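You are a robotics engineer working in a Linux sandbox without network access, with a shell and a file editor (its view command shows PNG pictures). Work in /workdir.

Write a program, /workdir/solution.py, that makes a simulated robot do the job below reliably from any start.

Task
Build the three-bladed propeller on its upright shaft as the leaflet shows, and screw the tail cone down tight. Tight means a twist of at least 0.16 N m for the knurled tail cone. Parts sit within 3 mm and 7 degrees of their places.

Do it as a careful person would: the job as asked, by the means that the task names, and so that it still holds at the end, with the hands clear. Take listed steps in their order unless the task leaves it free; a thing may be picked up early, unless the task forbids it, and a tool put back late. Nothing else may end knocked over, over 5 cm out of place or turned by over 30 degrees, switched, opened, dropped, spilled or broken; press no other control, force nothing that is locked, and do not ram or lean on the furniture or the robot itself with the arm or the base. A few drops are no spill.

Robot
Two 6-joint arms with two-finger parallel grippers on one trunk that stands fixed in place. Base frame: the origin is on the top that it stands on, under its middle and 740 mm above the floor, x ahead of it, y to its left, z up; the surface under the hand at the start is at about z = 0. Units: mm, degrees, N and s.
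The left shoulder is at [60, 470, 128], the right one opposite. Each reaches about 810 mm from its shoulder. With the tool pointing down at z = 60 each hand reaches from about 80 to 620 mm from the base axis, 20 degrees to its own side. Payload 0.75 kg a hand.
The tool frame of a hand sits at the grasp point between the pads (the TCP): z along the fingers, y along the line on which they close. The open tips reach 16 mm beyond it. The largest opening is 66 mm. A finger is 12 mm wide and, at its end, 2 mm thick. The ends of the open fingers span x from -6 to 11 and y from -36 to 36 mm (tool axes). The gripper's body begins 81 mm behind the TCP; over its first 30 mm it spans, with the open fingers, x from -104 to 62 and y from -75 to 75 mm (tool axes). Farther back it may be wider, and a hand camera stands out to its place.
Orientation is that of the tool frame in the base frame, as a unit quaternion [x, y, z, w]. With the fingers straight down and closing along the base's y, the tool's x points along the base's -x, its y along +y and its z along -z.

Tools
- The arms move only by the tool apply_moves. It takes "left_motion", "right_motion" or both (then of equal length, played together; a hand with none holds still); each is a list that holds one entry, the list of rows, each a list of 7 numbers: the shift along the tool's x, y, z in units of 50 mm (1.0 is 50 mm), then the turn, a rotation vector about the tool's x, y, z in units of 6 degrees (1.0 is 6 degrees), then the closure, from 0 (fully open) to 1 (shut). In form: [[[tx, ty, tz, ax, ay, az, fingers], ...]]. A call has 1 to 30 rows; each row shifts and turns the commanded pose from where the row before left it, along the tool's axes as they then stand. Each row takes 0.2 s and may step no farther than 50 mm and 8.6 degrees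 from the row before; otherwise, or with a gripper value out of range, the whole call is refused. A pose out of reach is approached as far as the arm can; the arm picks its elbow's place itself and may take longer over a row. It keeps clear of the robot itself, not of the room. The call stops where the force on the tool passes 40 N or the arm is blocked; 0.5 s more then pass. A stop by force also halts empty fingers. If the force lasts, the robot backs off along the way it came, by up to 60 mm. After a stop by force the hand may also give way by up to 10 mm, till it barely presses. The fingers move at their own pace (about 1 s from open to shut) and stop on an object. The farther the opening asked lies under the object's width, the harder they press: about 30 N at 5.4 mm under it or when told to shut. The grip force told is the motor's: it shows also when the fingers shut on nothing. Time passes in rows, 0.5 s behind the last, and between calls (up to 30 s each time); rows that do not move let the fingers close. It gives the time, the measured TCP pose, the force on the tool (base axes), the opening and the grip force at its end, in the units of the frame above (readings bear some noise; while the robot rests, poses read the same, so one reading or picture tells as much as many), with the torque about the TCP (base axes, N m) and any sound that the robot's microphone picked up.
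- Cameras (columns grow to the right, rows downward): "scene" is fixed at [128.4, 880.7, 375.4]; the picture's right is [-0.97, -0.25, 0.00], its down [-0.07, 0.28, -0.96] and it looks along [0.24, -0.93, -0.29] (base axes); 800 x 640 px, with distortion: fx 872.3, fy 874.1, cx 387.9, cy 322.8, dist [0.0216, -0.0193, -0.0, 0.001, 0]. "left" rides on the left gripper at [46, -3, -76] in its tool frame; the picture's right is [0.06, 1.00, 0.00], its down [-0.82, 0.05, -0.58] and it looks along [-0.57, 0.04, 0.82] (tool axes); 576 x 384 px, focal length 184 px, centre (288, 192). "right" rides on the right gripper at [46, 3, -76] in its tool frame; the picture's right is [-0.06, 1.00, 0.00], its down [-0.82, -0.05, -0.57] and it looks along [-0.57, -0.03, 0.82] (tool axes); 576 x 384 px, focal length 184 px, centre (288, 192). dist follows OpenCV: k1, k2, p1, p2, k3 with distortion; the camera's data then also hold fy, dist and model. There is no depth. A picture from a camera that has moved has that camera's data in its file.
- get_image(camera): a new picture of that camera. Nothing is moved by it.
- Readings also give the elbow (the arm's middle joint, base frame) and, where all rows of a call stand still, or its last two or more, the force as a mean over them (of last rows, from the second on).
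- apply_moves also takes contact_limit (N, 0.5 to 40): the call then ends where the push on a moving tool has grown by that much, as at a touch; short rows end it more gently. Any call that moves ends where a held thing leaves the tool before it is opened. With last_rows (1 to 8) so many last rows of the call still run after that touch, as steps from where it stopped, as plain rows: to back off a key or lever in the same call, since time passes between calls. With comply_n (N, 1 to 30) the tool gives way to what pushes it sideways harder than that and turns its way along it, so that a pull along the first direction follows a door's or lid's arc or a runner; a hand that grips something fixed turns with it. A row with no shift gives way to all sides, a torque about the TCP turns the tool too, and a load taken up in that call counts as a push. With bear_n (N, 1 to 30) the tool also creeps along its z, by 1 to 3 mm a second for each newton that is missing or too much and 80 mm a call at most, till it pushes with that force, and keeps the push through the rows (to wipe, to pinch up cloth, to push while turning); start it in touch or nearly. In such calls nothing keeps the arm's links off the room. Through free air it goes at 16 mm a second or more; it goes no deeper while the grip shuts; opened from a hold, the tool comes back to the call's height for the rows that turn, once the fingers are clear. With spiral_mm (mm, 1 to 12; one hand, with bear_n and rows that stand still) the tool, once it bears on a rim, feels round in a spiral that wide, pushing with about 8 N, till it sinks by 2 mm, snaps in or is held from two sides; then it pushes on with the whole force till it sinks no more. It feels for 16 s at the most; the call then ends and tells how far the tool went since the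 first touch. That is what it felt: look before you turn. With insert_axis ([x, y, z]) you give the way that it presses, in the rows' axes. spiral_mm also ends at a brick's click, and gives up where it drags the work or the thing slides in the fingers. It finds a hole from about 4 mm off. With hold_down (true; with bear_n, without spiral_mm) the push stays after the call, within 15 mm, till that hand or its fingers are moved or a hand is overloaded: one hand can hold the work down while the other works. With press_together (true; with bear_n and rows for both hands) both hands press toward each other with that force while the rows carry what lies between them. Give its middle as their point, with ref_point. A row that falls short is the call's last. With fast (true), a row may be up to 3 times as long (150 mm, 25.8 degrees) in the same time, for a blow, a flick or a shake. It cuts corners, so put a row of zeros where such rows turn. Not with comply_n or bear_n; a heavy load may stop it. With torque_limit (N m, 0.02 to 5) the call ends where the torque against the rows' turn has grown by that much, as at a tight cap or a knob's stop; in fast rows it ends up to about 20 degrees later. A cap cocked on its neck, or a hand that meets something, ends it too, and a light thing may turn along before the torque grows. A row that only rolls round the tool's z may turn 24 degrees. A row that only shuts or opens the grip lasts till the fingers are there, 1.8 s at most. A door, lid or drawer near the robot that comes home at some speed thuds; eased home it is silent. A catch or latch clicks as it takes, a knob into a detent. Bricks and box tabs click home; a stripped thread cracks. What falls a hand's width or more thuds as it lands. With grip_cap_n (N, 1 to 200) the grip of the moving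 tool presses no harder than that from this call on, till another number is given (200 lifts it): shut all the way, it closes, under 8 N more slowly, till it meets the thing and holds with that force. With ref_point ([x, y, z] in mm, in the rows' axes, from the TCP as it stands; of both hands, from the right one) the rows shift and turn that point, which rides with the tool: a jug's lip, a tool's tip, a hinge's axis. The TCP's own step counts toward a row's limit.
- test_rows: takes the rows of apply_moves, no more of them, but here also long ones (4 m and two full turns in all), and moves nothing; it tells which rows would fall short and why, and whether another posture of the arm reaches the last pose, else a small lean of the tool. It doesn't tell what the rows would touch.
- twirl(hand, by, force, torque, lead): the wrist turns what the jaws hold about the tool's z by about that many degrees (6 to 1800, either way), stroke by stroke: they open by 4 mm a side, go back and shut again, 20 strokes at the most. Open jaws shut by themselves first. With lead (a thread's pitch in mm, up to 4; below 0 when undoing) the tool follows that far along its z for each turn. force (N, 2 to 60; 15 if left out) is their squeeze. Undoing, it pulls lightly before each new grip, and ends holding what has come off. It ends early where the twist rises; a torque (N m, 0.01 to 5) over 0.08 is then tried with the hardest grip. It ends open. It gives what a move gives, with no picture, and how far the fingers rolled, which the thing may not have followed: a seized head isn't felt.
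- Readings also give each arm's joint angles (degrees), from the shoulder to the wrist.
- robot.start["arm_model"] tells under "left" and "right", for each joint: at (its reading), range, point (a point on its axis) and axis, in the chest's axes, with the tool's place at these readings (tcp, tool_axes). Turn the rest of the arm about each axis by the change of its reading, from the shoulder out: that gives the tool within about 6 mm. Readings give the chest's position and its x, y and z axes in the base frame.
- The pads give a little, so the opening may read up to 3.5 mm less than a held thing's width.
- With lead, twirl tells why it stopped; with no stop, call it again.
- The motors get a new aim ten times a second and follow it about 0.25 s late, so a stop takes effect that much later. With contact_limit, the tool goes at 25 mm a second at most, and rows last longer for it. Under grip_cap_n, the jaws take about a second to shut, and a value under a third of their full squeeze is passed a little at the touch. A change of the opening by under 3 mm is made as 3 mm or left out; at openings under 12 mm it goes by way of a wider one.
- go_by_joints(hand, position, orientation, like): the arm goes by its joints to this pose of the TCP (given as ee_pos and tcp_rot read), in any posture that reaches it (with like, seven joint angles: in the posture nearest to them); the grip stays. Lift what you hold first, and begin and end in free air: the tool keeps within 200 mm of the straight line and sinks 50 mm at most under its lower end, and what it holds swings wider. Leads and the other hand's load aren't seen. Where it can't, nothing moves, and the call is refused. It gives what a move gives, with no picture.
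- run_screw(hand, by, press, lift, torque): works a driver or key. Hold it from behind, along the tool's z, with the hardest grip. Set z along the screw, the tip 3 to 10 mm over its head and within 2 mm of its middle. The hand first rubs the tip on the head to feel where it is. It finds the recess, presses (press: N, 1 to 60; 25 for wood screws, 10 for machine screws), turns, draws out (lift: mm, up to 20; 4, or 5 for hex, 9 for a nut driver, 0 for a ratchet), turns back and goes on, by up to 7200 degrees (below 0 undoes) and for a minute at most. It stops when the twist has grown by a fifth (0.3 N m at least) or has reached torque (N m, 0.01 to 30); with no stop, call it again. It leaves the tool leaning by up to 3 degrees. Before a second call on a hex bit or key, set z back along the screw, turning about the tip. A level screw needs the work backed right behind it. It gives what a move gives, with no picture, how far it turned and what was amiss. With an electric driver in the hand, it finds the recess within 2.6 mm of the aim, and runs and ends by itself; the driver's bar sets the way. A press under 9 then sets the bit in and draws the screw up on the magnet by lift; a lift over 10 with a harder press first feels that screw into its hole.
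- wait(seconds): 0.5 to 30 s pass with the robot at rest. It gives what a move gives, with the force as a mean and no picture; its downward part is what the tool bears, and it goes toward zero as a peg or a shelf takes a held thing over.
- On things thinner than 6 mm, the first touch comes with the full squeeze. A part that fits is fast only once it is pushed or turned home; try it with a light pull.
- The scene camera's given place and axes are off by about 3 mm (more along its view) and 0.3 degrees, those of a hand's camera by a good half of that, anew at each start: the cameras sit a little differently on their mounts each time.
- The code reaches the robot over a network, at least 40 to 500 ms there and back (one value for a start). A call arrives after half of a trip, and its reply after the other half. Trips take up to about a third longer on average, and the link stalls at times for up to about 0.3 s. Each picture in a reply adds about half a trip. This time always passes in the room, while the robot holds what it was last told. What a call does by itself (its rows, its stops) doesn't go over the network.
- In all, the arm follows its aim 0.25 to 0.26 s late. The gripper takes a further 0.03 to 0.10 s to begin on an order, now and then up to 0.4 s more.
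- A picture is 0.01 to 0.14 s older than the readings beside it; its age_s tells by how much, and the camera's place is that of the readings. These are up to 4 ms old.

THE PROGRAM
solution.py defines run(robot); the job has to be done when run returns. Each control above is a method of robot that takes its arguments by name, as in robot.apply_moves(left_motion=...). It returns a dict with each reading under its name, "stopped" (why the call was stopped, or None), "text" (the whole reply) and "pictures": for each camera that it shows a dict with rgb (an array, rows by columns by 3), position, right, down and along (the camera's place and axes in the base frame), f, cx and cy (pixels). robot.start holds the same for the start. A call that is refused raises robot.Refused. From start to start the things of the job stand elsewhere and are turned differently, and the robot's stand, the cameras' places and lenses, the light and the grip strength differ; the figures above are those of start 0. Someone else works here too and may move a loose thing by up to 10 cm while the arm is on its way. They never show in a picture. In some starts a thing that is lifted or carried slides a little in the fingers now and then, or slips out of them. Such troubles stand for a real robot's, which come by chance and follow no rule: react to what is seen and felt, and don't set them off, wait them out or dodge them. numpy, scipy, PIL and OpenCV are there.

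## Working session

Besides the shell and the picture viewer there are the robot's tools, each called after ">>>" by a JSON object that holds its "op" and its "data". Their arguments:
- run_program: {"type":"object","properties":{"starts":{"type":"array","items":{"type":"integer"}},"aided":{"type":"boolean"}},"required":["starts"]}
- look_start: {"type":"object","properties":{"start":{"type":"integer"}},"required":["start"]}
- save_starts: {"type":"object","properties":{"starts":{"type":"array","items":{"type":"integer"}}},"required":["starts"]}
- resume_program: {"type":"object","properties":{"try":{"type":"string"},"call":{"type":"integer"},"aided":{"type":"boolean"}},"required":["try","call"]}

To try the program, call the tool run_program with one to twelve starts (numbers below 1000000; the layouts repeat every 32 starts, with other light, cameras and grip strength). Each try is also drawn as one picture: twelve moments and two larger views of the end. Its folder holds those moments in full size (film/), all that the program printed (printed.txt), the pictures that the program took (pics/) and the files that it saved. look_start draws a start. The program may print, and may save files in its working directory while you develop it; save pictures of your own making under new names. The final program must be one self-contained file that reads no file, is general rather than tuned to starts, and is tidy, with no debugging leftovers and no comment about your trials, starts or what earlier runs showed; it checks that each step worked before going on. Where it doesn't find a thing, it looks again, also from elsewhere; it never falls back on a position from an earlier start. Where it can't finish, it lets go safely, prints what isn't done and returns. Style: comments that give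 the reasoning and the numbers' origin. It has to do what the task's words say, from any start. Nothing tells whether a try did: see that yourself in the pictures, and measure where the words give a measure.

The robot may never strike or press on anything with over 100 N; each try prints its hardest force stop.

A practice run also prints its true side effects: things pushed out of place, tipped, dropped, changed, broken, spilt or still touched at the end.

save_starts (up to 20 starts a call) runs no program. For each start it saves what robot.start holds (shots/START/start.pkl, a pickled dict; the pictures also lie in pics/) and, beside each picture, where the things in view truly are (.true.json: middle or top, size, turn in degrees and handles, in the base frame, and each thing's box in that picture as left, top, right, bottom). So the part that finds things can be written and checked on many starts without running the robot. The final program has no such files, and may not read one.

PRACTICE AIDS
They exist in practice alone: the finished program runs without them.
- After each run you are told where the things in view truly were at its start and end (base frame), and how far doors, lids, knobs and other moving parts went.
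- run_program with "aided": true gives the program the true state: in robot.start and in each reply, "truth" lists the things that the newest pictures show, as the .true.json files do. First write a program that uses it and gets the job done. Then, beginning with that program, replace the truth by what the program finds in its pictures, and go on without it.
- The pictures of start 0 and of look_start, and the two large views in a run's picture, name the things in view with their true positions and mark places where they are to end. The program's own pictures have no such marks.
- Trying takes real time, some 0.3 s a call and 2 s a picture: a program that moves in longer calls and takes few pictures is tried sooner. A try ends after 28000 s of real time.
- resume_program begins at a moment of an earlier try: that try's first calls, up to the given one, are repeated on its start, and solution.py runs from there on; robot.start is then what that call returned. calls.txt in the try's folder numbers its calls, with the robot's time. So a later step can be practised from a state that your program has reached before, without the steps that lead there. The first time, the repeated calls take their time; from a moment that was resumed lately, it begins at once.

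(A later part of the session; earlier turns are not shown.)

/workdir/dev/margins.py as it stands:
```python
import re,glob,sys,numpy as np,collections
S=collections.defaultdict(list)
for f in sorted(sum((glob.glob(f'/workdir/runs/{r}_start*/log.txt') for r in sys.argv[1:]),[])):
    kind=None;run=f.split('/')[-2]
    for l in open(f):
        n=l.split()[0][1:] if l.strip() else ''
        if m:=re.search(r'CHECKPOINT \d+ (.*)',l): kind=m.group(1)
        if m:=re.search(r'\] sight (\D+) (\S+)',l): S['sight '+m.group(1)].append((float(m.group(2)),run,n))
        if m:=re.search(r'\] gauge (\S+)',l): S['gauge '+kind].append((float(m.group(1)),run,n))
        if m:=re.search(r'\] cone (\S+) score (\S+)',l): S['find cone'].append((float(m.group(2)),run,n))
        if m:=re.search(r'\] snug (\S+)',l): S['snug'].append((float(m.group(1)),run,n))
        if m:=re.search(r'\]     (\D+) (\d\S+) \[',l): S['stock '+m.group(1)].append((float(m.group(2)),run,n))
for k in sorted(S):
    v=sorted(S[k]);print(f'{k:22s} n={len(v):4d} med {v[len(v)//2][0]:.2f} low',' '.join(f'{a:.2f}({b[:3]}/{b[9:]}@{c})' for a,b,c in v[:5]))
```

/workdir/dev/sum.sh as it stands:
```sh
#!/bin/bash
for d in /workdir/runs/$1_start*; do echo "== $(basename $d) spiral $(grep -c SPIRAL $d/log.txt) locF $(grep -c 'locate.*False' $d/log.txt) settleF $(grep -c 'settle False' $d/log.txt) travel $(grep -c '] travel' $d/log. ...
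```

View /workdir/runs/040_start142/film.png

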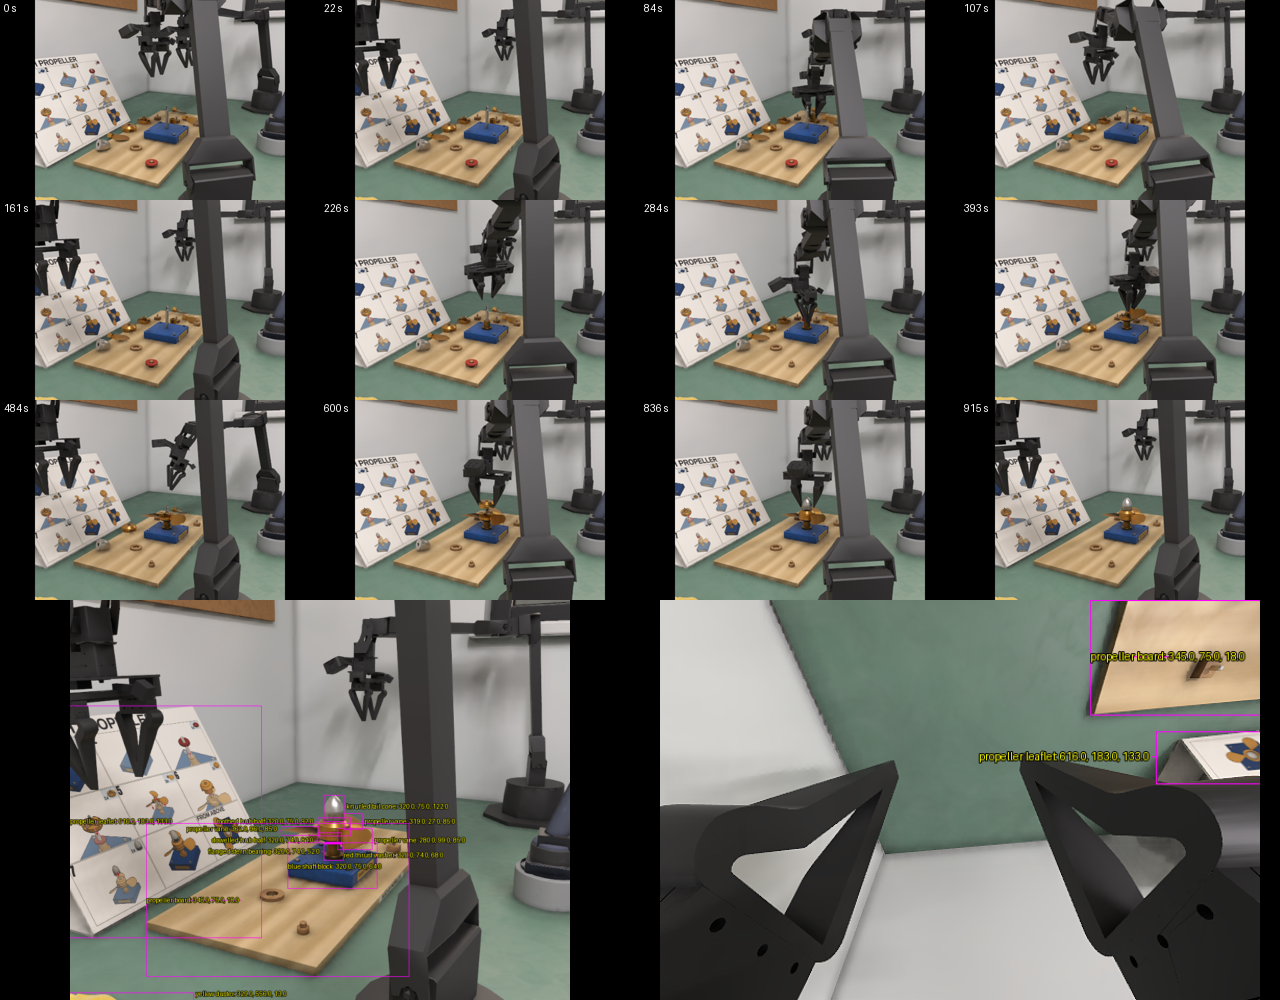

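>>> {"op": "run_program", "data": {"starts": [148,149,150,151,152,153,154,155,156,157,158,159]}}

```text
start 148: the program ran to its end; ended at 925 s after 522 calls; force stops 0; side effects: none; picture: runs/041_start148/film.png
truly, at the start (base frame, mm): flanged stern bearing middle [270.0, 105.0, 26.0], turned -90.0 degrees; red thrust washer middle [270.0, 180.0, 22.0], turned -90.0 degrees; dowelled hub half middle [431.0, -33.0, 23.0], turned 158.0 degrees; propeller vane middle [171.0, -32.0, 6.0], turned 106.0 degrees; propeller vane middle [342.0, -230.0, 18.0], turned 167.0 degrees; propeller vane middle [463.0, 75.0, 16.0], turned -8.0 degrees; toothed hub half middle [399.0, 199.0, 22.0], turned -1.0 degrees; knurled tail cone middle [503.0, 159.0, 14.0], turned 8.0 degrees; blue shaft block middle [320.0, -25.0, 64.0], turned -90.0 degrees; propeller board middle [345.0, -25.0, 18.0], turned -90.0 degrees; propeller leaflet middle [621.0, -61.0, 133.0], turned -92.0 degrees; yellow duster middle [328.0, 456.0, 13.0], its own corners [[216.0, 380.0, 1.0], [433.0, 386.0, 1.0], [429.0, 541.0, 1.0], [228.0, 540.0, 1.0]], 40% lying open
truly, at the end (base frame, mm): flanged stern bearing middle [320.0, -25.0, 52.0], turned -91.0 degrees; propeller vane middle [361.0, -1.0, 85.0], turned 31.0 degrees; propeller vane middle [280.0, -2.0, 85.0], turned 150.0 degrees; propeller vane middle [321.0, -72.0, 85.0], turned -88.0 degrees; knurled tail cone middle [320.0, -25.0, 122.0], turned 25.0 degrees; yellow duster middle [328.0, 456.0, 13.0], its own corners [[216.0, 380.0, 1.0], [433.0, 386.0, 1.0], [429.0, 541.0, 1.0], [228.0, 540.0, 1.0]], 40% lying open; red tape gun middle [344.0, 729.0, 29.0], turned 10.0 degrees; propeller leaflet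 middle [621.0, -61.0, 133.0], turned -92.0 degrees; blue shaft block middle [320.0, -25.0, 64.0], turned -90.0 degrees; propeller board middle [345.0, -25.0, 18.0], turned -90.0 degrees
Starting over on a part: stopped in row 7 (left hand): the held thing left the tool
BUILT

start 149: the program ran to its end; ended at 1138 s after 599 calls; force stops 0; side effects: none; picture: runs/041_start149/film.png
truly, at the start (base frame, mm): flanged stern bearing middle [362.0, 210.0, 20.0], turned -71.0 degrees; red thrust washer middle [220.0, 130.0, 22.0], turned -90.0 degrees; dowelled hub half middle [435.0, 2.0, 18.0], turned -11.0 degrees; propeller vane middle [123.0, -147.0, 6.0], turned -59.0 degrees; propeller vane middle [293.0, -247.0, 30.0], turned -90.0 degrees; propeller vane middle [410.0, -117.0, 16.0], turned -145.0 degrees; toothed hub half middle [372.0, 102.0, 22.0], turned 164.0 degrees; knurled tail cone middle [444.0, 94.0, 14.0], turned 101.0 degrees; blue shaft block middle [270.0, -75.0, 64.0], turned -90.0 degrees; propeller board middle [295.0, -75.0, 18.0], turned -90.0 degrees; propeller leaflet middle [575.0, -75.0, 133.0], turned -90.0 degrees; yellow duster middle [278.0, 406.0, 13.0], its own corners [[166.0, 330.0, 1.0], [383.0, 336.0, 1.0], [379.0, 491.0, 1.0], [178.0, 490.0, 1.0]], 40% lying open
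truly, at the end (base frame, mm): flanged stern bearing middle [270.0, -75.0, 52.0], turned 157.0 degrees; red thrust washer middle [271.0, -76.0, 68.0], turned 121.0 degrees; dowelled hub half middle [270.0, -76.0, 81.0], turned -90.0 degrees; propeller vane middle [312.0, -53.0, 85.0], turned 28.0 degrees; propeller vane middle [270.0, -123.0, 85.0], turned -90.0 degrees; propeller vane middle [230.0, -53.0, 85.0], turned 150.0 degrees; toothed hub half middle [270.0, -76.0, 92.0], turned 150.0 degrees; knurled tail cone middle [270.0, -76.0, 122.0], turned -3.0 degrees; yellow duster middle [278.0, 406.0, 13.0], its own corners [[166.0, 330.0, 1.0], [383.0, 336.0, 1.0], [379.0, 491.0, 1.0], [178.0, 490.0, 1.0]], 40% lying open; red tape gun middle [294.0, 679.0, 29.0], turned 10.0 degrees; propeller leaflet middle [577.0, -75.0, 133.0], turned -90.0 degrees; propeller board middle [295.0, -75.0, 18.0], turned -90.0 degrees; blue shaft block middle [270.0, -76.0, 64.0], turned -90.0 degrees
Starting over on a part: stopped in row 10 (left hand): the held thing left the tool
BUILT

start 150: the program ran to its end; ended at 1049 s after 606 calls; force stops 0; side effects: none; picture: runs/041_start150/film.png
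truly, at the start (base frame, mm): flanged stern bearing middle [301.0, 204.0, 26.0], turned -157.0 degrees; red thrust washer middle [270.0, 280.0, 22.0], turned -90.0 degrees; dowelled hub half middle [479.0, 291.0, 20.0], turned 27.0 degrees; propeller vane middle [214.0, -164.0, 13.0], turned 11.0 degrees; propeller vane middle [343.0, -97.0, 30.0], turned -90.0 degrees; propeller vane middle [467.0, 24.0, 15.0], turned -12.0 degrees; toothed hub half middle [360.0, 290.0, 22.0], turned -90.0 degrees; knurled tail cone middle [512.0, 174.0, 14.0], turned 2.0 degrees; yellow duster middle [329.0, 556.0, 13.0], its own corners [[216.0, 480.0, 1.0], [433.0, 486.0, 1.0], [429.0, 641.0, 1.0], [228.0, 640.0, 1.0]], 40% lying open; blue shaft block middle [320.0, 75.0, 64.0], turned -90.0 degrees; propeller board middle [345.0, 75.0, 18.0], turned -90.0 degrees
truly, at the end (base frame, mm): dowelled hub half middle [321.0, 75.0, 81.0], turned 31.0 degrees; propeller vane middle [321.0, 28.0, 85.0], turned -90.0 degrees; propeller vane middle [280.0, 98.0, 85.0], turned 150.0 degrees; propeller vane middle [361.0, 98.0, 85.0], turned 30.0 degrees; toothed hub half middle [321.0, 75.0, 92.0], turned -90.0 degrees; knurled tail cone middle [321.0, 75.0, 122.0], turned 122.0 degrees; yellow duster middle [329.0, 556.0, 13.0], its own corners [[216.0, 480.0, 1.0], [433.0, 486.0, 1.0], [429.0, 641.0, 1.0], [228.0, 640.0, 1.0]], 40% lying open; blue shaft block middle [321.0, 75.0, 64.0], turned -90.0 degrees; propeller board middle [346.0, 75.0, 18.0], turned -90.0 degrees; propeller leaflet middle [625.0, 44.0, 133.0], turned -90.0 degrees
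Starting over on a part: stopped in row 7 (left hand): the held thing left the tool
Starting over on a part: stopped in row 6 (left hand): the held thing left the tool
BUILT

start 151: the program ran to its end; ended at 1010 s after 539 calls; force stops 0; side effects: none; picture: runs/041_start151/film.png
truly, at the start (base frame, mm): flanged stern bearing middle [296.0, 157.0, 26.0], turned 73.0 degrees; red thrust washer middle [270.0, 230.0, 22.0], turned -90.0 degrees; dowelled hub half middle [436.0, 24.0, 23.0], turned -121.0 degrees; propeller vane middle [204.0, -156.0, 9.0], turned 88.0 degrees; propeller vane middle [343.0, -147.0, 30.0], turned -90.0 degrees; propeller vane middle [416.0, -185.0, 18.0], turned -109.0 degrees; toothed hub half middle [447.0, 249.0, 22.0], turned -176.0 degrees; knurled tail cone middle [451.0, -38.0, 26.0], turned 50.0 degrees; blue shaft block middle [320.0, 25.0, 64.0], turned -90.0 degrees; propeller board middle [345.0, 25.0, 18.0], turned -90.0 degrees; propeller leaflet middle [612.0, 61.0, 133.0], turned -91.0 degrees; yellow duster middle [328.0, 506.0, 13.0], its own corners [[216.0, 430.0, 1.0], [433.0, 436.0, 1.0], [429.0, 591.0, 1.0], [228.0, 590.0, 1.0]], 40% lying open
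truly, at the end (base frame, mm): flanged stern bearing middle [320.0, 25.0, 52.0], turned 63.0 degrees; dowelled hub half middle [320.0, 25.0, 81.0], turned -91.0 degrees; propeller vane middle [280.0, 49.0, 85.0], turned 150.0 degrees; propeller vane middle [320.0, -22.0, 85.0], turned -90.0 degrees; propeller vane middle [361.0, 48.0, 85.0], turned 29.0 degrees; toothed hub half middle [320.0, 25.0, 92.0], turned 150.0 degrees; knurled tail cone middle [320.0, 25.0, 122.0], turned -173.0 degrees; yellow duster middle [328.0, 506.0, 13.0], its own corners [[216.0, 430.0, 1.0], [433.0, 436.0, 1.0], [429.0, 591.0, 1.0], [228.0, 590.0, 1.0]], 40% lying open; propeller leaflet middle [612.0, 61.0, 133.0], turned -91.0 degrees; red tape gun middle [344.0, 779.0, 29.0], turned 10.0 degrees; blue shaft block middle [320.0, 25.0, 64.0], turned -90.0 degrees
BUILT

start 152: the program ran to its end; ended at 757 s after 477 calls; force stops 0; side effects: none; picture: runs/041_start152/film.png
truly, at the start (base frame, mm): flanged stern bearing middle [276.0, 130.0, 26.0], turned 73.0 degrees; red thrust washer middle [270.0, 230.0, 22.0], turned -90.0 degrees; dowelled hub half middle [360.0, 155.0, 29.0], turned -90.0 degrees; propeller vane middle [250.0, -143.0, 18.0], turned -48.0 degrees; propeller vane middle [343.0, -147.0, 30.0], turned -90.0 degrees; propeller vane middle [415.0, 48.0, 18.0], turned 96.0 degrees; toothed hub half middle [437.0, 221.0, 22.0], turned -37.0 degrees; knurled tail cone middle [454.0, 137.0, 26.0], turned 165.0 degrees; blue shaft block middle [320.0, 25.0, 64.0], turned -90.0 degrees; propeller board middle [345.0, 25.0, 18.0], turned -90.0 degrees; propeller leaflet middle [616.0, 14.0, 133.0], turned -91.0 degrees; yellow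 duster middle [329.0, 506.0, 13.0], its own corners [[216.0, 430.0, 1.0], [433.0, 436.0, 1.0], [429.0, 591.0, 1.0], [228.0, 590.0, 1.0]], 40% lying open
truly, at the end (base frame, mm): flanged stern bearing middle [320.0, 25.0, 52.0], turned 72.0 degrees; dowelled hub half middle [321.0, 25.0, 81.0], turned -91.0 degrees; propeller vane middle [280.0, 49.0, 85.0], turned 149.0 degrees; propeller vane middle [320.0, -23.0, 85.0], turned -90.0 degrees; propeller vane middle [362.0, 48.0, 85.0], turned 30.0 degrees; toothed hub half middle [321.0, 25.0, 92.0], turned -91.0 degrees; knurled tail cone middle [320.0, 25.0, 122.0], turned 173.0 degrees; yellow duster middle [329.0, 506.0, 13.0], its own corners [[216.0, 430.0, 1.0], [433.0, 436.0, 1.0], [429.0, 591.0, 1.0], [228.0, 590.0, 1.0]], 40% lying open; red tape gun middle [344.0, 779.0, 29.0], turned 10.0 degrees; blue shaft block middle [320.0, 25.0, 64.0], turned -90.0 degrees; propeller board middle [345.0, 25.0, 18.0], turned -90.0 degrees; propeller leaflet middle [616.0, 14.0, 133.0], turned -91.0 degrees
BUILT

start 153: the program ran to its end; ended at 962 s after 574 calls; force stops 0; side effects: none; picture: runs/041_start153/film.png
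truly, at the start (base frame, mm): flanged stern bearing middle [300.0, 210.0, 20.0], turned 112.0 degrees; red thrust washer middle [220.0, 130.0, 22.0], turned -90.0 degrees; dowelled hub half middle [371.0, -10.0, 23.0], turned 84.0 degrees; propeller vane middle [162.0, -337.0, 12.0], turned 141.0 degrees; propeller vane middle [274.0, -192.0, 18.0], turned 168.0 degrees; propeller vane middle [391.0, -296.0, 18.0], turned 137.0 degrees; toothed hub half middle [349.0, 135.0, 22.0], turned -92.0 degrees; knurled tail cone middle [450.0, 122.0, 14.0], turned 19.0 degrees; blue shaft block middle [270.0, -75.0, 64.0], turned -90.0 degrees; propeller board middle [295.0, -75.0, 18.0], turned -90.0 degrees; propeller leaflet middle [565.0, -74.0, 133.0], turned -89.0 degrees; yellow duster middle [278.0, 406.0, 13.0], its own corners [[166.0, 330.0, 1.0], [383.0, 336.0, 1.0], [379.0, 491.0, 1.0], [178.0, 490.0, 1.0]], 40% lying open
truly, at the end (base frame, mm): flanged stern bearing middle [271.0, -75.0, 52.0], turned -28.0 degrees; red thrust washer middle [271.0, -75.0, 68.0], turned 11.0 degrees; dowelled hub half middle [271.0, -75.0, 81.0], turned 151.0 degrees; propeller vane middle [272.0, -122.0, 85.0], turned -89.0 degrees; propeller vane middle [311.0, -50.0, 85.0], turned 31.0 degrees; propeller vane middle [230.0, -52.0, 85.0], turned 151.0 degrees; toothed hub half middle [271.0, -75.0, 92.0], turned -89.0 degrees; knurled tail cone middle [271.0, -75.0, 122.0], turned 15.0 degrees; yellow duster middle [278.0, 406.0, 13.0], its own corners [[166.0, 330.0, 1.0], [383.0, 336.0, 1.0], [379.0, 491.0, 1.0], [178.0, 490.0, 1.0]], 40% lying open; propeller leaflet middle [565.0, -74.0, 133.0], turned -89.0 degrees; red tape gun middle [294.0, 679.0, 29.0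], turned 10.0 degrees; propeller board middle [296.0, -75.0, 18.0], turned -90.0 degrees; blue shaft block middle [271.0, -75.0, 64.0], turned -90.0 degrees
BUILT

start 154: the program ran to its end; ended at 767 s after 468 calls; force stops 0; side effects: none; picture: runs/041_start154/film.png
truly, at the start (base frame, mm): flanged stern bearing middle [381.0, 229.0, 14.0], turned 177.0 degrees; red thrust washer middle [220.0, 130.0, 22.0], turned -90.0 degrees; dowelled hub half middle [410.0, -22.0, 23.0], turned 12.0 degrees; propeller vane middle [185.0, -255.0, 18.0], turned 99.0 degrees; propeller vane middle [293.0, -247.0, 30.0], turned -90.0 degrees; propeller vane middle [373.0, -247.0, 30.0], turned -90.0 degrees; toothed hub half middle [310.0, 140.0, 22.0], turned -90.0 degrees; knurled tail cone middle [394.0, -153.0, 26.0], turned -102.0 degrees; blue shaft block middle [270.0, -75.0, 64.0], turned -90.0 degrees; propeller board middle [295.0, -75.0, 18.0], turned -90.0 degrees; propeller leaflet middle [560.0, -76.0, 133.0], turned -91.0 degrees; yellow duster middle [279.0, 406.0, 13.0], its own corners [[166.0, 330.0, 1.0], [383.0, 336.0, 1.0], [379.0, 491.0, 1.0], [178.0, 490.0, 1.0]], 40% lying open
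truly, at the end (base frame, mm): flanged stern bearing middle [270.0, -75.0, 52.0], turned 112.0 degrees; dowelled hub half middle [270.0, -75.0, 81.0], turned 31.0 degrees; propeller vane middle [229.0, -52.0, 85.0], turned 151.0 degrees; propeller vane middle [310.0, -51.0, 85.0], turned 31.0 degrees; propeller vane middle [271.0, -122.0, 85.0], turned -89.0 degrees; toothed hub half middle [270.0, -75.0, 92.0], turned -89.0 degrees; knurled tail cone middle [270.0, -75.0, 122.0], turned -160.0 degrees; yellow duster middle [279.0, 406.0, 13.0], its own corners [[166.0, 330.0, 1.0], [383.0, 336.0, 1.0], [379.0, 491.0, 1.0], [178.0, 490.0, 1.0]], 40% lying open; propeller leaflet middle [560.0, -76.0, 133.0], turned -91.0 degrees; propeller board middle [295.0, -75.0, 18.0], turned -90.0 degrees; blue shaft block middle [270.0, -75.0, 64.0], turned -90.0 degrees
BUILT

start 155: the program ran to its end; ended at 845 s after 504 calls; force stops 0; side effects: none; picture: runs/041_start155/film.png
truly, at the start (base frame, mm): flanged stern bearing middle [198.0, 361.0, 14.0], turned -111.0 degrees; red thrust washer middle [270.0, 280.0, 22.0], turned -90.0 degrees; dowelled hub half middle [438.0, -10.0, 23.0], turned -168.0 degrees; propeller vane middle [212.0, 107.0, 11.0], turned -77.0 degrees; propeller vane middle [309.0, -74.0, 18.0], turned 139.0 degrees; propeller vane middle [403.0, -140.0, 18.0], turned 76.0 degrees; toothed hub half middle [436.0, 107.0, 22.0], turned -116.0 degrees; knurled tail cone middle [394.0, 276.0, 26.0], turned 99.0 degrees; blue shaft block middle [320.0, 75.0, 64.0], turned -90.0 degrees; propeller board middle [345.0, 75.0, 18.0], turned -90.0 degrees; propeller leaflet middle [609.0, -42.0, 133.0], turned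 -91.0 degrees; yellow duster middle [329.0, 556.0, 13.0], its own corners [[216.0, 480.0, 1.0], [433.0, 486.0, 1.0], [429.0, 641.0, 1.0], [228.0, 640.0, 1.0]], 40% lying open
truly, at the end (base frame, mm): flanged stern bearing middle [321.0, 74.0, 52.0], turned 52.0 degrees; dowelled hub half middle [321.0, 74.0, 81.0], turned -89.0 degrees; propeller vane middle [280.0, 97.0, 85.0], turned 150.0 degrees; propeller vane middle [361.0, 98.0, 85.0], turned 30.0 degrees; propeller vane middle [321.0, 27.0, 85.0], turned -89.0 degrees; toothed hub half middle [321.0, 74.0, 92.0], turned -90.0 degrees; knurled tail cone middle [321.0, 74.0, 122.0], turned -72.0 degrees; yellow duster middle [329.0, 556.0, 13.0], its own corners [[216.0, 480.0, 1.0], [433.0, 486.0, 1.0], [429.0, 641.0, 1.0], [228.0, 640.0, 1.0]], 40% lying open; blue shaft block middle [321.0, 74.0, 64.0], turned -90.0 degrees; propeller board middle [346.0, 75.0, 18.0], turned -90.0 degrees; propeller leaflet middle [609.0, -42.0, 133.0], turned -91.0 degrees
BUILT

start 156: the program ran to its end; ended at 889 s after 551 calls; force stops 0; side effects: none; picture: runs/041_start156/film.png
truly, at the start (base frame, mm): flanged stern bearing middle [257.0, 383.0, 14.0], turned -167.0 degrees; red thrust washer middle [270.0, 280.0, 22.0], turned -90.0 degrees; dowelled hub half middle [449.0, 27.0, 23.0], turned 45.0 degrees; propeller vane middle [194.0, -24.0, 12.0], turned 34.0 degrees; propeller vane middle [343.0, -97.0, 30.0], turned -90.0 degrees; propeller vane middle [453.0, -121.0, 17.0], turned 34.0 degrees; toothed hub half middle [360.0, 290.0, 22.0], turned -90.0 degrees; knurled tail cone middle [454.0, 151.0, 26.0], turned -22.0 degrees; blue shaft block middle [320.0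, 75.0, 64.0], turned -90.0 degrees; propeller board middle [345.0, 75.0, 18.0], turned -90.0 degrees; propeller leaflet middle [612.0, 54.0, 133.0], turned -90.0 degrees; yellow duster middle [328.0, 556.0, 13.0], its own corners [[216.0, 480.0, 1.0], [433.0, 486.0, 1.0], [429.0, 641.0, 1.0], [228.0, 640.0, 1.0]], 40% lying open
truly, at the end (base frame, mm): flanged stern bearing middle [320.0, 74.0, 52.0], turned 43.0 degrees; red thrust washer middle [320.0, 74.0, 68.0], turned -110.0 degrees; dowelled hub half middle [320.0, 74.0, 81.0], turned 31.0 degrees; propeller vane middle [361.0, 98.0, 85.0], turned 30.0 degrees; propeller vane middle [321.0, 28.0, 85.0], turned -89.0 degrees; propeller vane middle [280.0, 98.0, 85.0], turned 150.0 degrees; toothed hub half middle [321.0, 74.0, 92.0], turned -90.0 degrees; knurled tail cone middle [320.0, 74.0, 122.0], turned 112.0 degrees; yellow duster middle [328.0, 556.0, 13.0], its own corners [[216.0, 479.0, 1.0], [433.0, 486.0, 1.0], [429.0, 641.0, 1.0], [228.0, 640.0, 1.0]], 40% lying open; blue shaft block middle [320.0, 74.0, 64.0], turned -90.0 degrees; propeller board middle [345.0, 75.0, 18.0], turned -90.0 degrees; propeller leaflet middle [612.0, 54.0, 133.0], turned -90.0 degrees
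BUILT

start 157: the program ran to its end; ended at 800 s after 496 calls; force stops 0; side effects: none; picture: runs/041_start157/film.png
truly, at the start (base frame, mm): flanged stern bearing middle [297.0, 127.0, 26.0], turned 116.0 degrees; red thrust washer middle [270.0, 180.0, 22.0], turned -90.0 degrees; dowelled hub half middle [360.0, 105.0, 29.0], turned -90.0 degrees; propeller vane middle [187.0, -137.0, 6.0], turned 91.0 degrees; propeller vane middle [345.0, -225.0, 18.0], turned -42.0 degrees; propeller vane middle [453.0, 15.0, 18.0], turned 120.0 degrees; toothed hub half middle [409.0, 202.0, 22.0], turned -68.0 degrees; knurled tail cone middle [429.0, -123.0, 26.0], turned -69.0 degrees; blue shaft block middle [320.0, -25.0, 64.0], turned -90.0 degrees; propeller board middle [345.0, -25.0, 18.0], turned -90.0 degrees; propeller leaflet middle [628.0, 7.0, 133.0], turned -91.0 degrees; yellow duster middle [328.0, 456.0, 13.0], its own corners [[216.0, 380.0, 1.0], [433.0, 386.0, 1.0], [429.0, 541.0, 1.0], [228.0, 540.0, 1.0]], 40% lying open
truly, at the end (base frame, mm): flanged stern bearing middle [320.0, -25.0, 52.0], turned 116.0 degrees; dowelled hub half middle [320.0, -25.0, 81.0], turned -89.0 degrees; propeller vane middle [361.0, -1.0, 85.0], turned 31.0 degrees; propeller vane middle [320.0, -72.0, 85.0], turned -90.0 degrees; propeller vane middle [280.0, -1.0, 85.0], turned 149.0 degrees; toothed hub half middle [320.0, -25.0, 92.0], turned 150.0 degrees; knurled tail cone middle [320.0, -25.0, 122.0], turned 90.0 degrees; blue shaft block middle [320.0, -25.0, 64.0], turned -90.0 degrees; propeller board middle [345.0, -25.0, 18.0], turned -90.0 degrees
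BUILT

start 158: the program ran to its end; ended at 1399 s after 691 calls; force stops 0; side effects: none; picture: runs/041_start158/film.png
truly, at the start (base frame, mm): flanged stern bearing middle [185.0, 319.0, 14.0], turned -71.0 degrees; red thrust washer middle [270.0, 280.0, 22.0], turned -90.0 degrees; dowelled hub half middle [426.0, -7.0, 23.0], turned -59.0 degrees; propeller vane middle [343.0, -97.0, 30.0], turned -90.0 degrees; propeller vane middle [418.0, -129.0, 18.0], turned 1.0 degrees; toothed hub half middle [360.0, 290.0, 22.0], turned -90.0 degrees; knurled tail cone middle [511.0, 130.0, 14.0], turned -40.0 degrees; blue shaft block middle [320.0, 75.0, 64.0], turned -90.0 degrees; propeller board middle [345.0, 75.0, 18.0], turned -90.0 degrees; yellow duster middle [329.0, 556.0, 13.0], its own corners [[216.0, 480.0, 1.0], [433.0, 486.0, 1.0], [429.0, 641.0, 1.0], [228.0, 640.0, 1.0]], 40% lying open; propeller leaflet middle [623.0, 78.0, 133.0], turned -91.0 degrees
truly, at the end (base frame, mm): flanged stern bearing middle [320.0, 75.0, 52.0], turned -109.0 degrees; dowelled hub half middle [320.0, 75.0, 81.0], turned -91.0 degrees; propeller vane middle [320.0, 28.0, 85.0], turned -91.0 degrees; propeller vane middle [361.0, 98.0, 85.0], turned 29.0 degrees; propeller vane middle [280.0, 99.0, 85.0], turned 149.0 degrees; toothed hub half middle [320.0, 75.0, 92.0], turned -91.0 degrees; knurled tail cone middle [320.0, 75.0, 122.0], turned 18.0 degrees; yellow duster middle [329.0, 556.0, 13.0], its own corners [[216.0, 480.0, 1.0], [433.0, 486.0, 1.0], [429.0, 641.0, 1.0], [228.0, 640.0, 1.0]], 40% lying open; propeller leaflet middle [623.0, 78.0, 133.0], turned -91.0 degrees; blue shaft block middle [320.0, 75.0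, 64.0], turned -90.0 degrees; propeller board middle [345.0, 75.0, 18.0], turned -90.0 degrees
Starting over on a part: the fingers missed the bearing
Starting over on a part: stopped in row 9 (left hand): the held thing left the tool
BUILT

start 159: the program ran to its end; ended at 874 s after 488 calls; force stops 0; side effects: none; picture: runs/041_start159/film.png
truly, at the start (base frame, mm): flanged stern bearing middle [241.0, 211.0, 20.0], turned -1.0 degrees; red thrust washer middle [220.0, 130.0, 22.0], turned -90.0 degrees; dowelled hub half middle [313.0, 116.0, 23.0], turned -74.0 degrees; propeller vane middle [107.0, -6.0, 6.0], turned -174.0 degrees; propeller vane middle [268.0, -199.0, 18.0], turned -165.0 degrees; propeller vane middle [375.0, -304.0, 18.0], turned -29.0 degrees; toothed hub half middle [412.0, 36.0, 22.0], turned -76.0 degrees; knurled tail cone middle [374.0, 111.0, 26.0], turned -146.0 degrees; blue shaft block middle [270.0, -75.0, 64.0], turned -90.0 degrees; propeller board middle [295.0, -75.0, 18.0], turned -90.0 degrees; propeller leaflet middle [575.0, -7.0, 133.0], turned -89.0 degrees; yellow duster middle [279.0, 406.0, 13.0], its own corners [[166.0, 330.0, 1.0], [383.0, 336.0, 1.0], [379.0, 491.0, 1.0], [178.0, 490.0, 1.0]], 40% lying open
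truly, at the end (base frame, mm): flanged stern bearing middle [270.0, -75.0, 52.0], turned -134.0 degrees; red thrust washer middle [270.0, -75.0, 68.0], turned 2.0 degrees; dowelled hub half middle [270.0, -76.0, 81.0], turned -91.0 degrees; propeller vane middle [270.0, -123.0, 85.0], turned -90.0 degrees; propeller vane middle [229.0, -52.0, 85.0], turned 150.0 degrees; propeller vane middle [311.0, -53.0, 85.0], turned 29.0 degrees; toothed hub half middle [270.0, -75.0, 92.0], turned -90.0 degrees; knurled tail cone middle [270.0, -75.0, 122.0], turned 21.0 degrees; yellow duster middle [279.0, 406.0, 13.0], its own corners [[166.0, 330.0, 1.0], [383.0, 336.0, 1.0], [379.0, 491.0, 1.0], [178.0, 490.0, 1.0]], 40% lying open; red tape gun middle [294.0, 679.0, 29.0], turned 10.0 degrees; propeller board middle [295.0, -75.0, 18.0], turned -90.0 degrees; blue shaft block middle [270.0, -75.0, 64.0], turned -90.0 degrees; propeller leaflet middle [575.0, -7.0, 133.0], turned -89.0 degrees
BUILT
```

```bash
cd /workdir; export OMP_NUM_THREADS=1 OPENBLAS_NUM_THREADS=1 && bash dev/sum.sh 041; python3 dev/margins.py 041 | cut -c1-110; grep -E "PLAN|set_down|picked" runs/041_start149/log.txt | cut -c1-130
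```

```text
== 041_start148 spiral 0 locF 0 settleF 6 travel 0 setdown 1 wall 1295 cpu 135
[43 91s] STOP stopped in row 7 (left hand): the held thing left the tool; the commanded pose is now the measured one []
[43 91s] TROUBLE stopped in row 7 (left hand): the held thing left the tool
[510 903s] snug 0.475 roll -150.9
== 041_start149 spiral 0 locF 1 settleF 5 travel 1 setdown 2 wall 1384 cpu 132
[145 290s] STOP stopped in row 10 (left hand): the held thing left the tool; the commanded pose is now the measured one []
[145 290s] TROUBLE stopped in row 10 (left hand): the held thing left the tool
[587 1114s] snug 0.334 roll -144.8
== 041_start150 spiral 0 locF 0 settleF 2 travel 1 setdown 2 wall 1243 cpu 121
[248 410s] STOP stopped in row 7 (left hand): the held thing left the tool; the commanded pose is now the measured one []
[248 410s] TROUBLE stopped in row 7 (left hand): the held thing left the tool
[299 494s] STOP stopped in row 6 (left hand): the held thing left the tool; the commanded pose is now the measured one []
[299 494s] TROUBLE stopped in row 6 (left hand): the held thing left the tool
[595 1030s] snug 0.356 roll -144.1
== 041_start151 spiral 0 locF 0 settleF 4 travel 2 setdown 2 wall 1244 cpu 103
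[528 989s] snug 0.332 roll -139.5
== 041_start152 spiral 0 locF 0 settleF 2 travel 0 setdown 1 wall 1066 cpu 97
[268 399s] ANCHOR 0.2
[466 740s] snug 0.327 roll -133.7
== 041_start153 spiral 0 locF 1 settleF 2 travel 1 setdown 3 wall 1319 cpu 133
[292 486s] BARRED right [ 77.  24. 100.  12.  71.  94.]
[562 941s] snug 0.339 roll -149.3
== 041_start154 spiral 0 locF 0 settleF 1 travel 1 setdown 1 wall 1022 cpu 91
[456 745s] snug 0.339 roll -148.2
== 041_start155 spiral 0 locF 0 settleF 4 travel 0 setdown 2 wall 1096 cpu 105
[493 827s] snug 0.366 roll -150.5
== 041_start156 spiral 0 locF 1 settleF 4 travel 0 setdown 3 wall 1281 cpu 107
[97 164s] LOWER FAILED washer 28.0
[105 164s] RETAKE washer
[540 872s] snug 0.324 roll -131.9
== 041_start157 spiral 0 locF 0 settleF 3 travel 0 setdown 1 wall 1064 cpu 84
[485 781s] snug 0.347 roll -133.7
== 041_start158 spiral 0 locF 1 settleF 4 travel 1 setdown 4 wall 1711 cpu 157
[40 104s] TROUBLE the fingers missed the bearing
[537 1081s] STOP stopped in row 9 (left hand): the held thing left the tool; the commanded pose is now the measured one []
[537 1081s] TROUBLE stopped in row 9 (left hand): the held thing left the tool
[680 1377s] snug 0.358 roll -149.6
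== 041_start159 spiral 0 locF 0 settleF 0 travel 0 setdown 1 wall 1148 cpu 91
[476 851s] snug 0.340 roll -149.0
find cone              n= 108 med 0.63 low 0.53(041/153@547) 0.54(041/154@394) 0.54(041/154@414) 0.54(041/154@
gauge bearing          n=  81 med 0.75 low 0.65(041/148@101) 0.65(041/150@47) 0.65(041/155@43) 0.66(041/155@46
gauge cone             n=  84 med 0.59 low 0.33(041/154@368) 0.33(041/156@439) 0.37(041/151@429) 0.39(041/158@
gauge dowelled half    n=  79 med 0.59 low 0.48(041/156@146) 0.50(041/158@221) 0.51(041/156@161) 0.51(041/158@
gauge toothed half     n=  73 med 0.65 low 0.49(041/149@404) 0.54(041/154@298) 0.55(041/153@369) 0.55(041/153@
gauge vane             n= 196 med 0.69 low 0.40(041/153@283) 0.48(041/153@279) 0.49(041/157@225) 0.49(041/158@
gauge washer           n=  80 med 0.72 low 0.61(041/148@138) 0.61(041/156@90) 0.62(041/156@88) 0.63(041/148@13
sight bearing          n=  16 med 0.98 low 0.85(041/156@32) 0.88(041/158@82) 0.92(041/155@32) 0.93(041/158@32)
sight cone             n=  31 med 0.74 low 0.38(041/157@365) 0.45(041/150@496) 0.47(041/158@527) 0.50(041/148@
sight dowelled half    n=  13 med 0.96 low 0.82(041/149@186) 0.85(041/149@129) 0.93(041/159@116) 0.95(041/156@
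sight toothed half     n=  12 med 1.12 low 1.01(041/149@373) 1.04(041/153@340) 1.04(041/157@284) 1.05(041/148@
sight vane             n=  41 med 1.09 low 0.77(041/153@182) 0.89(041/153@268) 0.90(041/148@246) 0.93(041/151@
sight washer           n=  12 med 1.12 low 1.04(041/154@70) 1.08(041/148@125) 1.11(041/150@75) 1.11(041/153@82
snug                   n=  12 med 0.34 low 0.32(041/156@540) 0.33(041/152@466) 0.33(041/151@528) 0.33(041/149@
stock bearing          n=  14 med 0.96 low 0.68(041/154@26) 0.69(041/158@26) 0.71(041/158@76) 0.91(041/149@26)
stock cone             n=  18 med 0.73 low 0.54(041/158@573) 0.62(041/157@26) 0.63(041/154@26) 0.64(041/155@26
stock dowelled half    n=  15 med 1.00 low 0.56(041/150@26) 0.81(041/149@26) 0.95(041/153@26) 0.96(041/157@26)
stock toothed half     n=  17 med 1.12 low 1.08(041/148@78) 1.09(041/149@26) 1.09(041/155@26) 1.10(041/148@26)
stock vane             n=  47 med 1.08 low 0.89(041/148@26) 0.90(041/148@78) 0.91(041/156@26) 0.92(041/150@337
stock washer           n=  14 med 1.09 low 0.98(041/150@26) 1.05(041/148@78) 1.06(041/154@26) 1.07(041/153@26)
[28 0s] === PLAN bearing left cost 0.7 at [362. 217.   7.] lean 8 grip 20
[33 0s] === PLAN bearing left cost 0.5 at [362. 217.   7.] lean 8 grip 20
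[42 90s] picked True lean 8 grip 21
[76 147s] === PLAN washer left cost 1.7 at [220. 144.  20.] lean 17 grip 20
[81 147s] === PLAN washer left cost 1.9 at [220. 144.  20.] lean 19 grip 20
[93 186s] picked True lean 20 grip 27
[125 236s] === PLAN dowelled half left cost 1.8 at [432.  15.   8.] lean 13 grip 30
[130 236s] === PLAN dowelled half left cost 3.1 at [432.  16.   8.] lean 10 grip 30
[143 280s] picked True lean 10 grip 29
[181 290s] === PLAN dowelled half right cost 1.8 at [452.   8.   1.] lean 11 grip 10
[187 290s] === PLAN dowelled half right cost 1.1 at [452.   8.   1.] lean 10 grip 10
[203 399s] picked True lean 9 grip 11
[242 454s] === PLAN vane right cost 1.0 at [ 107. -107.   10.] lean 16 grip 10
[247 454s] === PLAN vane right cost 0.5 at [ 107. -106.   10.] lean 16 grip 10
[257 492s] picked True lean 17 grip 11
[281 521s] === PLAN vane right cost 1.3 at [ 293. -203.   32.] lean 4 grip 0
[286 521s] === PLAN vane right cost 1.5 at [ 293. -204.   31.] lean 4 grip 0
[298 560s] picked True lean 4 grip 1
[322 586s] === PLAN vane right cost 3.6 at [435. -86.  15.] lean 36 grip 20
[327 586s] === PLAN vane right cost 3.1 at [435. -86.  15.] lean 38 grip 20
[336 620s] picked True lean 38 grip 22
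[365 661s] === PLAN toothed half left cost 1.6 at [372. 116.  12.] lean 19 grip 20
[374 661s] === PLAN toothed half left cost 1.7 at [372. 116.  12.] lean 19 grip 20
[382 703s] picked True lean 18 grip 20
[416 746s] === PLAN cone left cost 26.8 at [437.  92.  19.] lean 5 grip 100
[425 746s] === PLAN cone left cost 23.2 at [437.  91.  20.] lean 4 grip 110
[434 803s] picked True lean 5 grip 112
[434 803s] set_down [201.7  70.   31.7] tilt 106.0 xhead 180.0 zhead 0
[445 824s] === PLAN cone left cost 12.5 at [201.  68.  32.] lean 36 grip 70
[454 824s] === PLAN cone left cost 12.5 at [201.  67.  32.] lean 36 grip 70
[462 860s] picked True lean 36 grip 68
[462 860s] set_down [220.  70.  12.] tilt 0.0 xhead 0.0 zhead 0
[474 884s] === PLAN cone right cost 0.8 at [221.  68.  12.] lean 0 grip 0
[483 898s] === PLAN cone right cost 0.4 at [222.  70.  13.] lean 0 grip 0
[496 924s] picked True lean 1 grip 1
```

View /workdir/runs/041_start148/film.png

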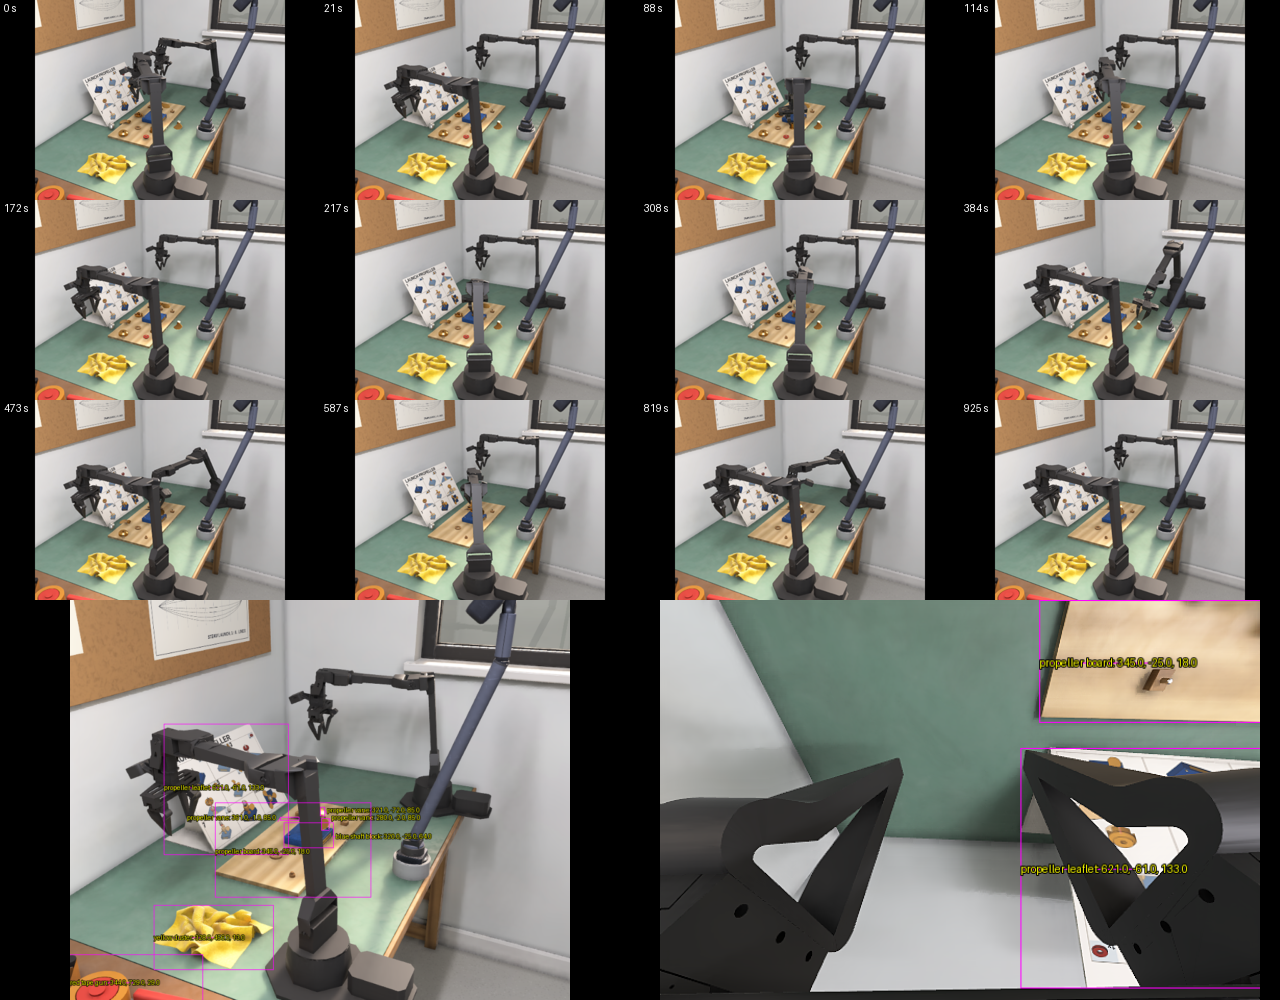

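```bash
cd /workdir && cat > dev/drops.py <<'E'
import glob,re,collections
out=collections.defaultdict(list)
for f in sorted(glob.glob('/workdir/runs/0[2-9]*_start*/log.txt')):
    L=open(f).read().split('\n')
    for i,l in enumerate(L):
        if 'TROUBLE' in l and ('left the tool' in l or 'slipped' in l):
            k=[x for x in L[i:i+4] if 'RECOVER' in x]
            if not k: continue
            kind=' '.join(k[0].split('RECOVER')[1].split()[:-1])
            p=[x for x in L[i:] if 'sight '+kind in x][:1]
            m=p and re.search(r'tilt ([\d.]+)',p[0])
            out[kind].append((f.split('/')[-2].replace('_start','/'),round(float(m.group(1))) if m else None))
for k,v in out.items(): print(k,len(v),[t for _,t in v]); print('   odd',[(r,t) for r,t in v if t is None or (t>120 and k!='vane')])
E
python3 dev/drops.py; ls -d runs/0[2-9]*_start* | wc -l; df -h /workdir | tail -1
```

```text
washer 1 [None]
   odd [('022/24', None)]
dowelled half 11 [None, 1, 1, 1, 1, 8, 0, 2, 1, 20, 0]
   odd [('022/24', None)]
cone 19 [106, 0, 108, 0, 0, 10, 106, 0, 109, 103, 0, 109, 90, 100, 104, 106, 90, 0, 0]
   odd []
bearing 5 [1, 1, 1, 1, 1]
   odd []
vane 28 [27, 4, 6, 45, 17, 17, 16, 19, 32, 16, 18, 52, 44, 35, 4, 37, 19, 4, 18, 14, 30, 19, 18, 18, 18, 24, 4, 5]
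   odd []
toothed half 6 [1, 0, 0, 0, 1, 1]
   odd []
154
/dev/vda        252G   27G   55G  33% /
```

```bash
cd /workdir && cat dev/rec.py | head -60; for f in runs/0[3-4]*_start*/log.txt; do grep -B4 "TROUBLE.*left the tool" $f | grep -v STOP | grep -E "picked|start_on|set_down|miss|TROUBLE" | cut -c1-42 | tr '\n' '|'; done | sed 's/TROUBLE stopped in //g; s/picked True lean[^|]*/P/g; s/ [0-9]*s\]//g; s/hand)[^|]*//g' | fold -w 200 | head -40
```

```text
import pickle,cv2,numpy as np,time
def pack(r):
    r=dict(r)
    if 'pictures' in r: r['pictures']={k:{**p,'rgb':cv2.imencode('.png',p['rgb'])[1]} for k,p in r['pictures'].items()}
    return r
def unpack(r):
    r=dict(r)
    if 'pictures' in r: r['pictures']={k:{**p,'rgb':cv2.imdecode(p['rgb'],1)} for k,p in r['pictures'].items()}
    return r
class Rec:
    def __init__(s,robot):
        s.robot=robot;s.start=robot.start;s.Refused=robot.Refused;s.f=open('rec.pkl','wb');s.n=0;s.last=robot.start;s.wall=0;pickle.dump(('start',{},pack(robot.start)),s.f)
    def __getattr__(s,name):
        def call(**kw):
            t=time.time();r=getattr(s.robot,name)(**kw);s.wall+=time.time()-t;s.n+=1;s.last=r;pickle.dump((name,kw,pack(r)),s.f);s.f.flush();return r
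        return call
def load(run):
    f=open(f'/workdir/runs/{run}/rec.pkl','rb');L=[]
    while True:
        try: L.append(pickle.load(f))
        except EOFError: return L
class End(BaseException): pass
class Replay:
    """feeds recorded replies; moves are matched loosely, pictures in order"""
    class Refused(Exception): pass
    def __init__(s,run,n=0): s.L=load(run);s.start=unpack(s.L[0][2]);s.n=n;s.last=s.start;s.wall=0
    def __getattr__(s,name):
        def call(**kw):
            if s.n+1>=len(s.L): raise End()
            if name=='get_image':
                while s.L[s.n+1][0]!=name:
                    s.n+=1
                    if s.n+1>=len(s.L): raise End()
            elif s.L[s.n+1][0]=='get_image':
                return [r for k,_,r in s.L[:s.n+1] if k!='get_image'][-1]
            s.n+=1;s.last=unpack(s.L[s.n][2]);return s.last
        return call
[506 row 6 (right|[435 P|[435 set_down [170.  90.   0.] tilt |[437 row 6 (left |[172 P|[172 start_on|[174 row 5 (left |[317 P|[317 start_on|[318 row 6 (right|[495 P|[495 set_down [191.7  50.   31.7] t
i|[497 row 5 (right|[677 P|[677 start_on|[678 row 8 (righ|[278 P|[278 start_on|[279 row 7 (right|[508 row 7 (left |[621 P|[621 start_on|[622 row 11 (lef|[678 P|[678 set_down [190.  90.   0.] tilt|[680
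 row 15 (lef|[490 P|[490 start_on|[492 row 5 (left |[171 row 9 (right|[221 row 6 (right|[261 row 7 (right|[314 row 6 (right|[321 row 7 (left |[244 P|[244 start_on|[245 row 9 (right|[479 row 6 (right|[
209 row 9 (right|[346 row 9 (right|[384 P|[384 start_on|[386 row 5 (left |[390 P|[390 start_on|[391 row 7 (right|[146 P|[146 start_on|[147 row 6 (left |[295 row 6 (left |[386 row 6 (left |[270 row 7 (
left |[360 row 9 (left |[258 row 6 (right|[354 row 9 (left |[483 row 7 (left |[124 P|[124 start_on|[125 row 7 (left |[266 P|[266 start_on|[268 row 20 (righ|[43 P|[43 start_on|[44 row 9 (left ha|[345 P
|[345 start_on|[347 row 6 (left |[165 P|[165 start_on|[166 row 9 (right|[136 P|[136 start_on|[137 row 6 (left |[229 P|[229 start_on|[231 row 7 (right|[353 row 9 (right|[443 row 9 (left |[42 P|[42 star
t_on|[44 row 5 (left ha|[229 P|[229 start_on|[230 row 6 (right|[132 P|[132 start_on|[133 row 6 (right|[42 P|[42 start_on|[43 row 8 (left ha|[186 P|[186 start_on|[187 row 7 (right|[42 P|[42 start_on|[4
3 row 7 (left ha|[143 P|[143 start_on|[145 row 10 (left|[248 row 7 (left |[299 row 6 (left |[537 row 9 (left|
```

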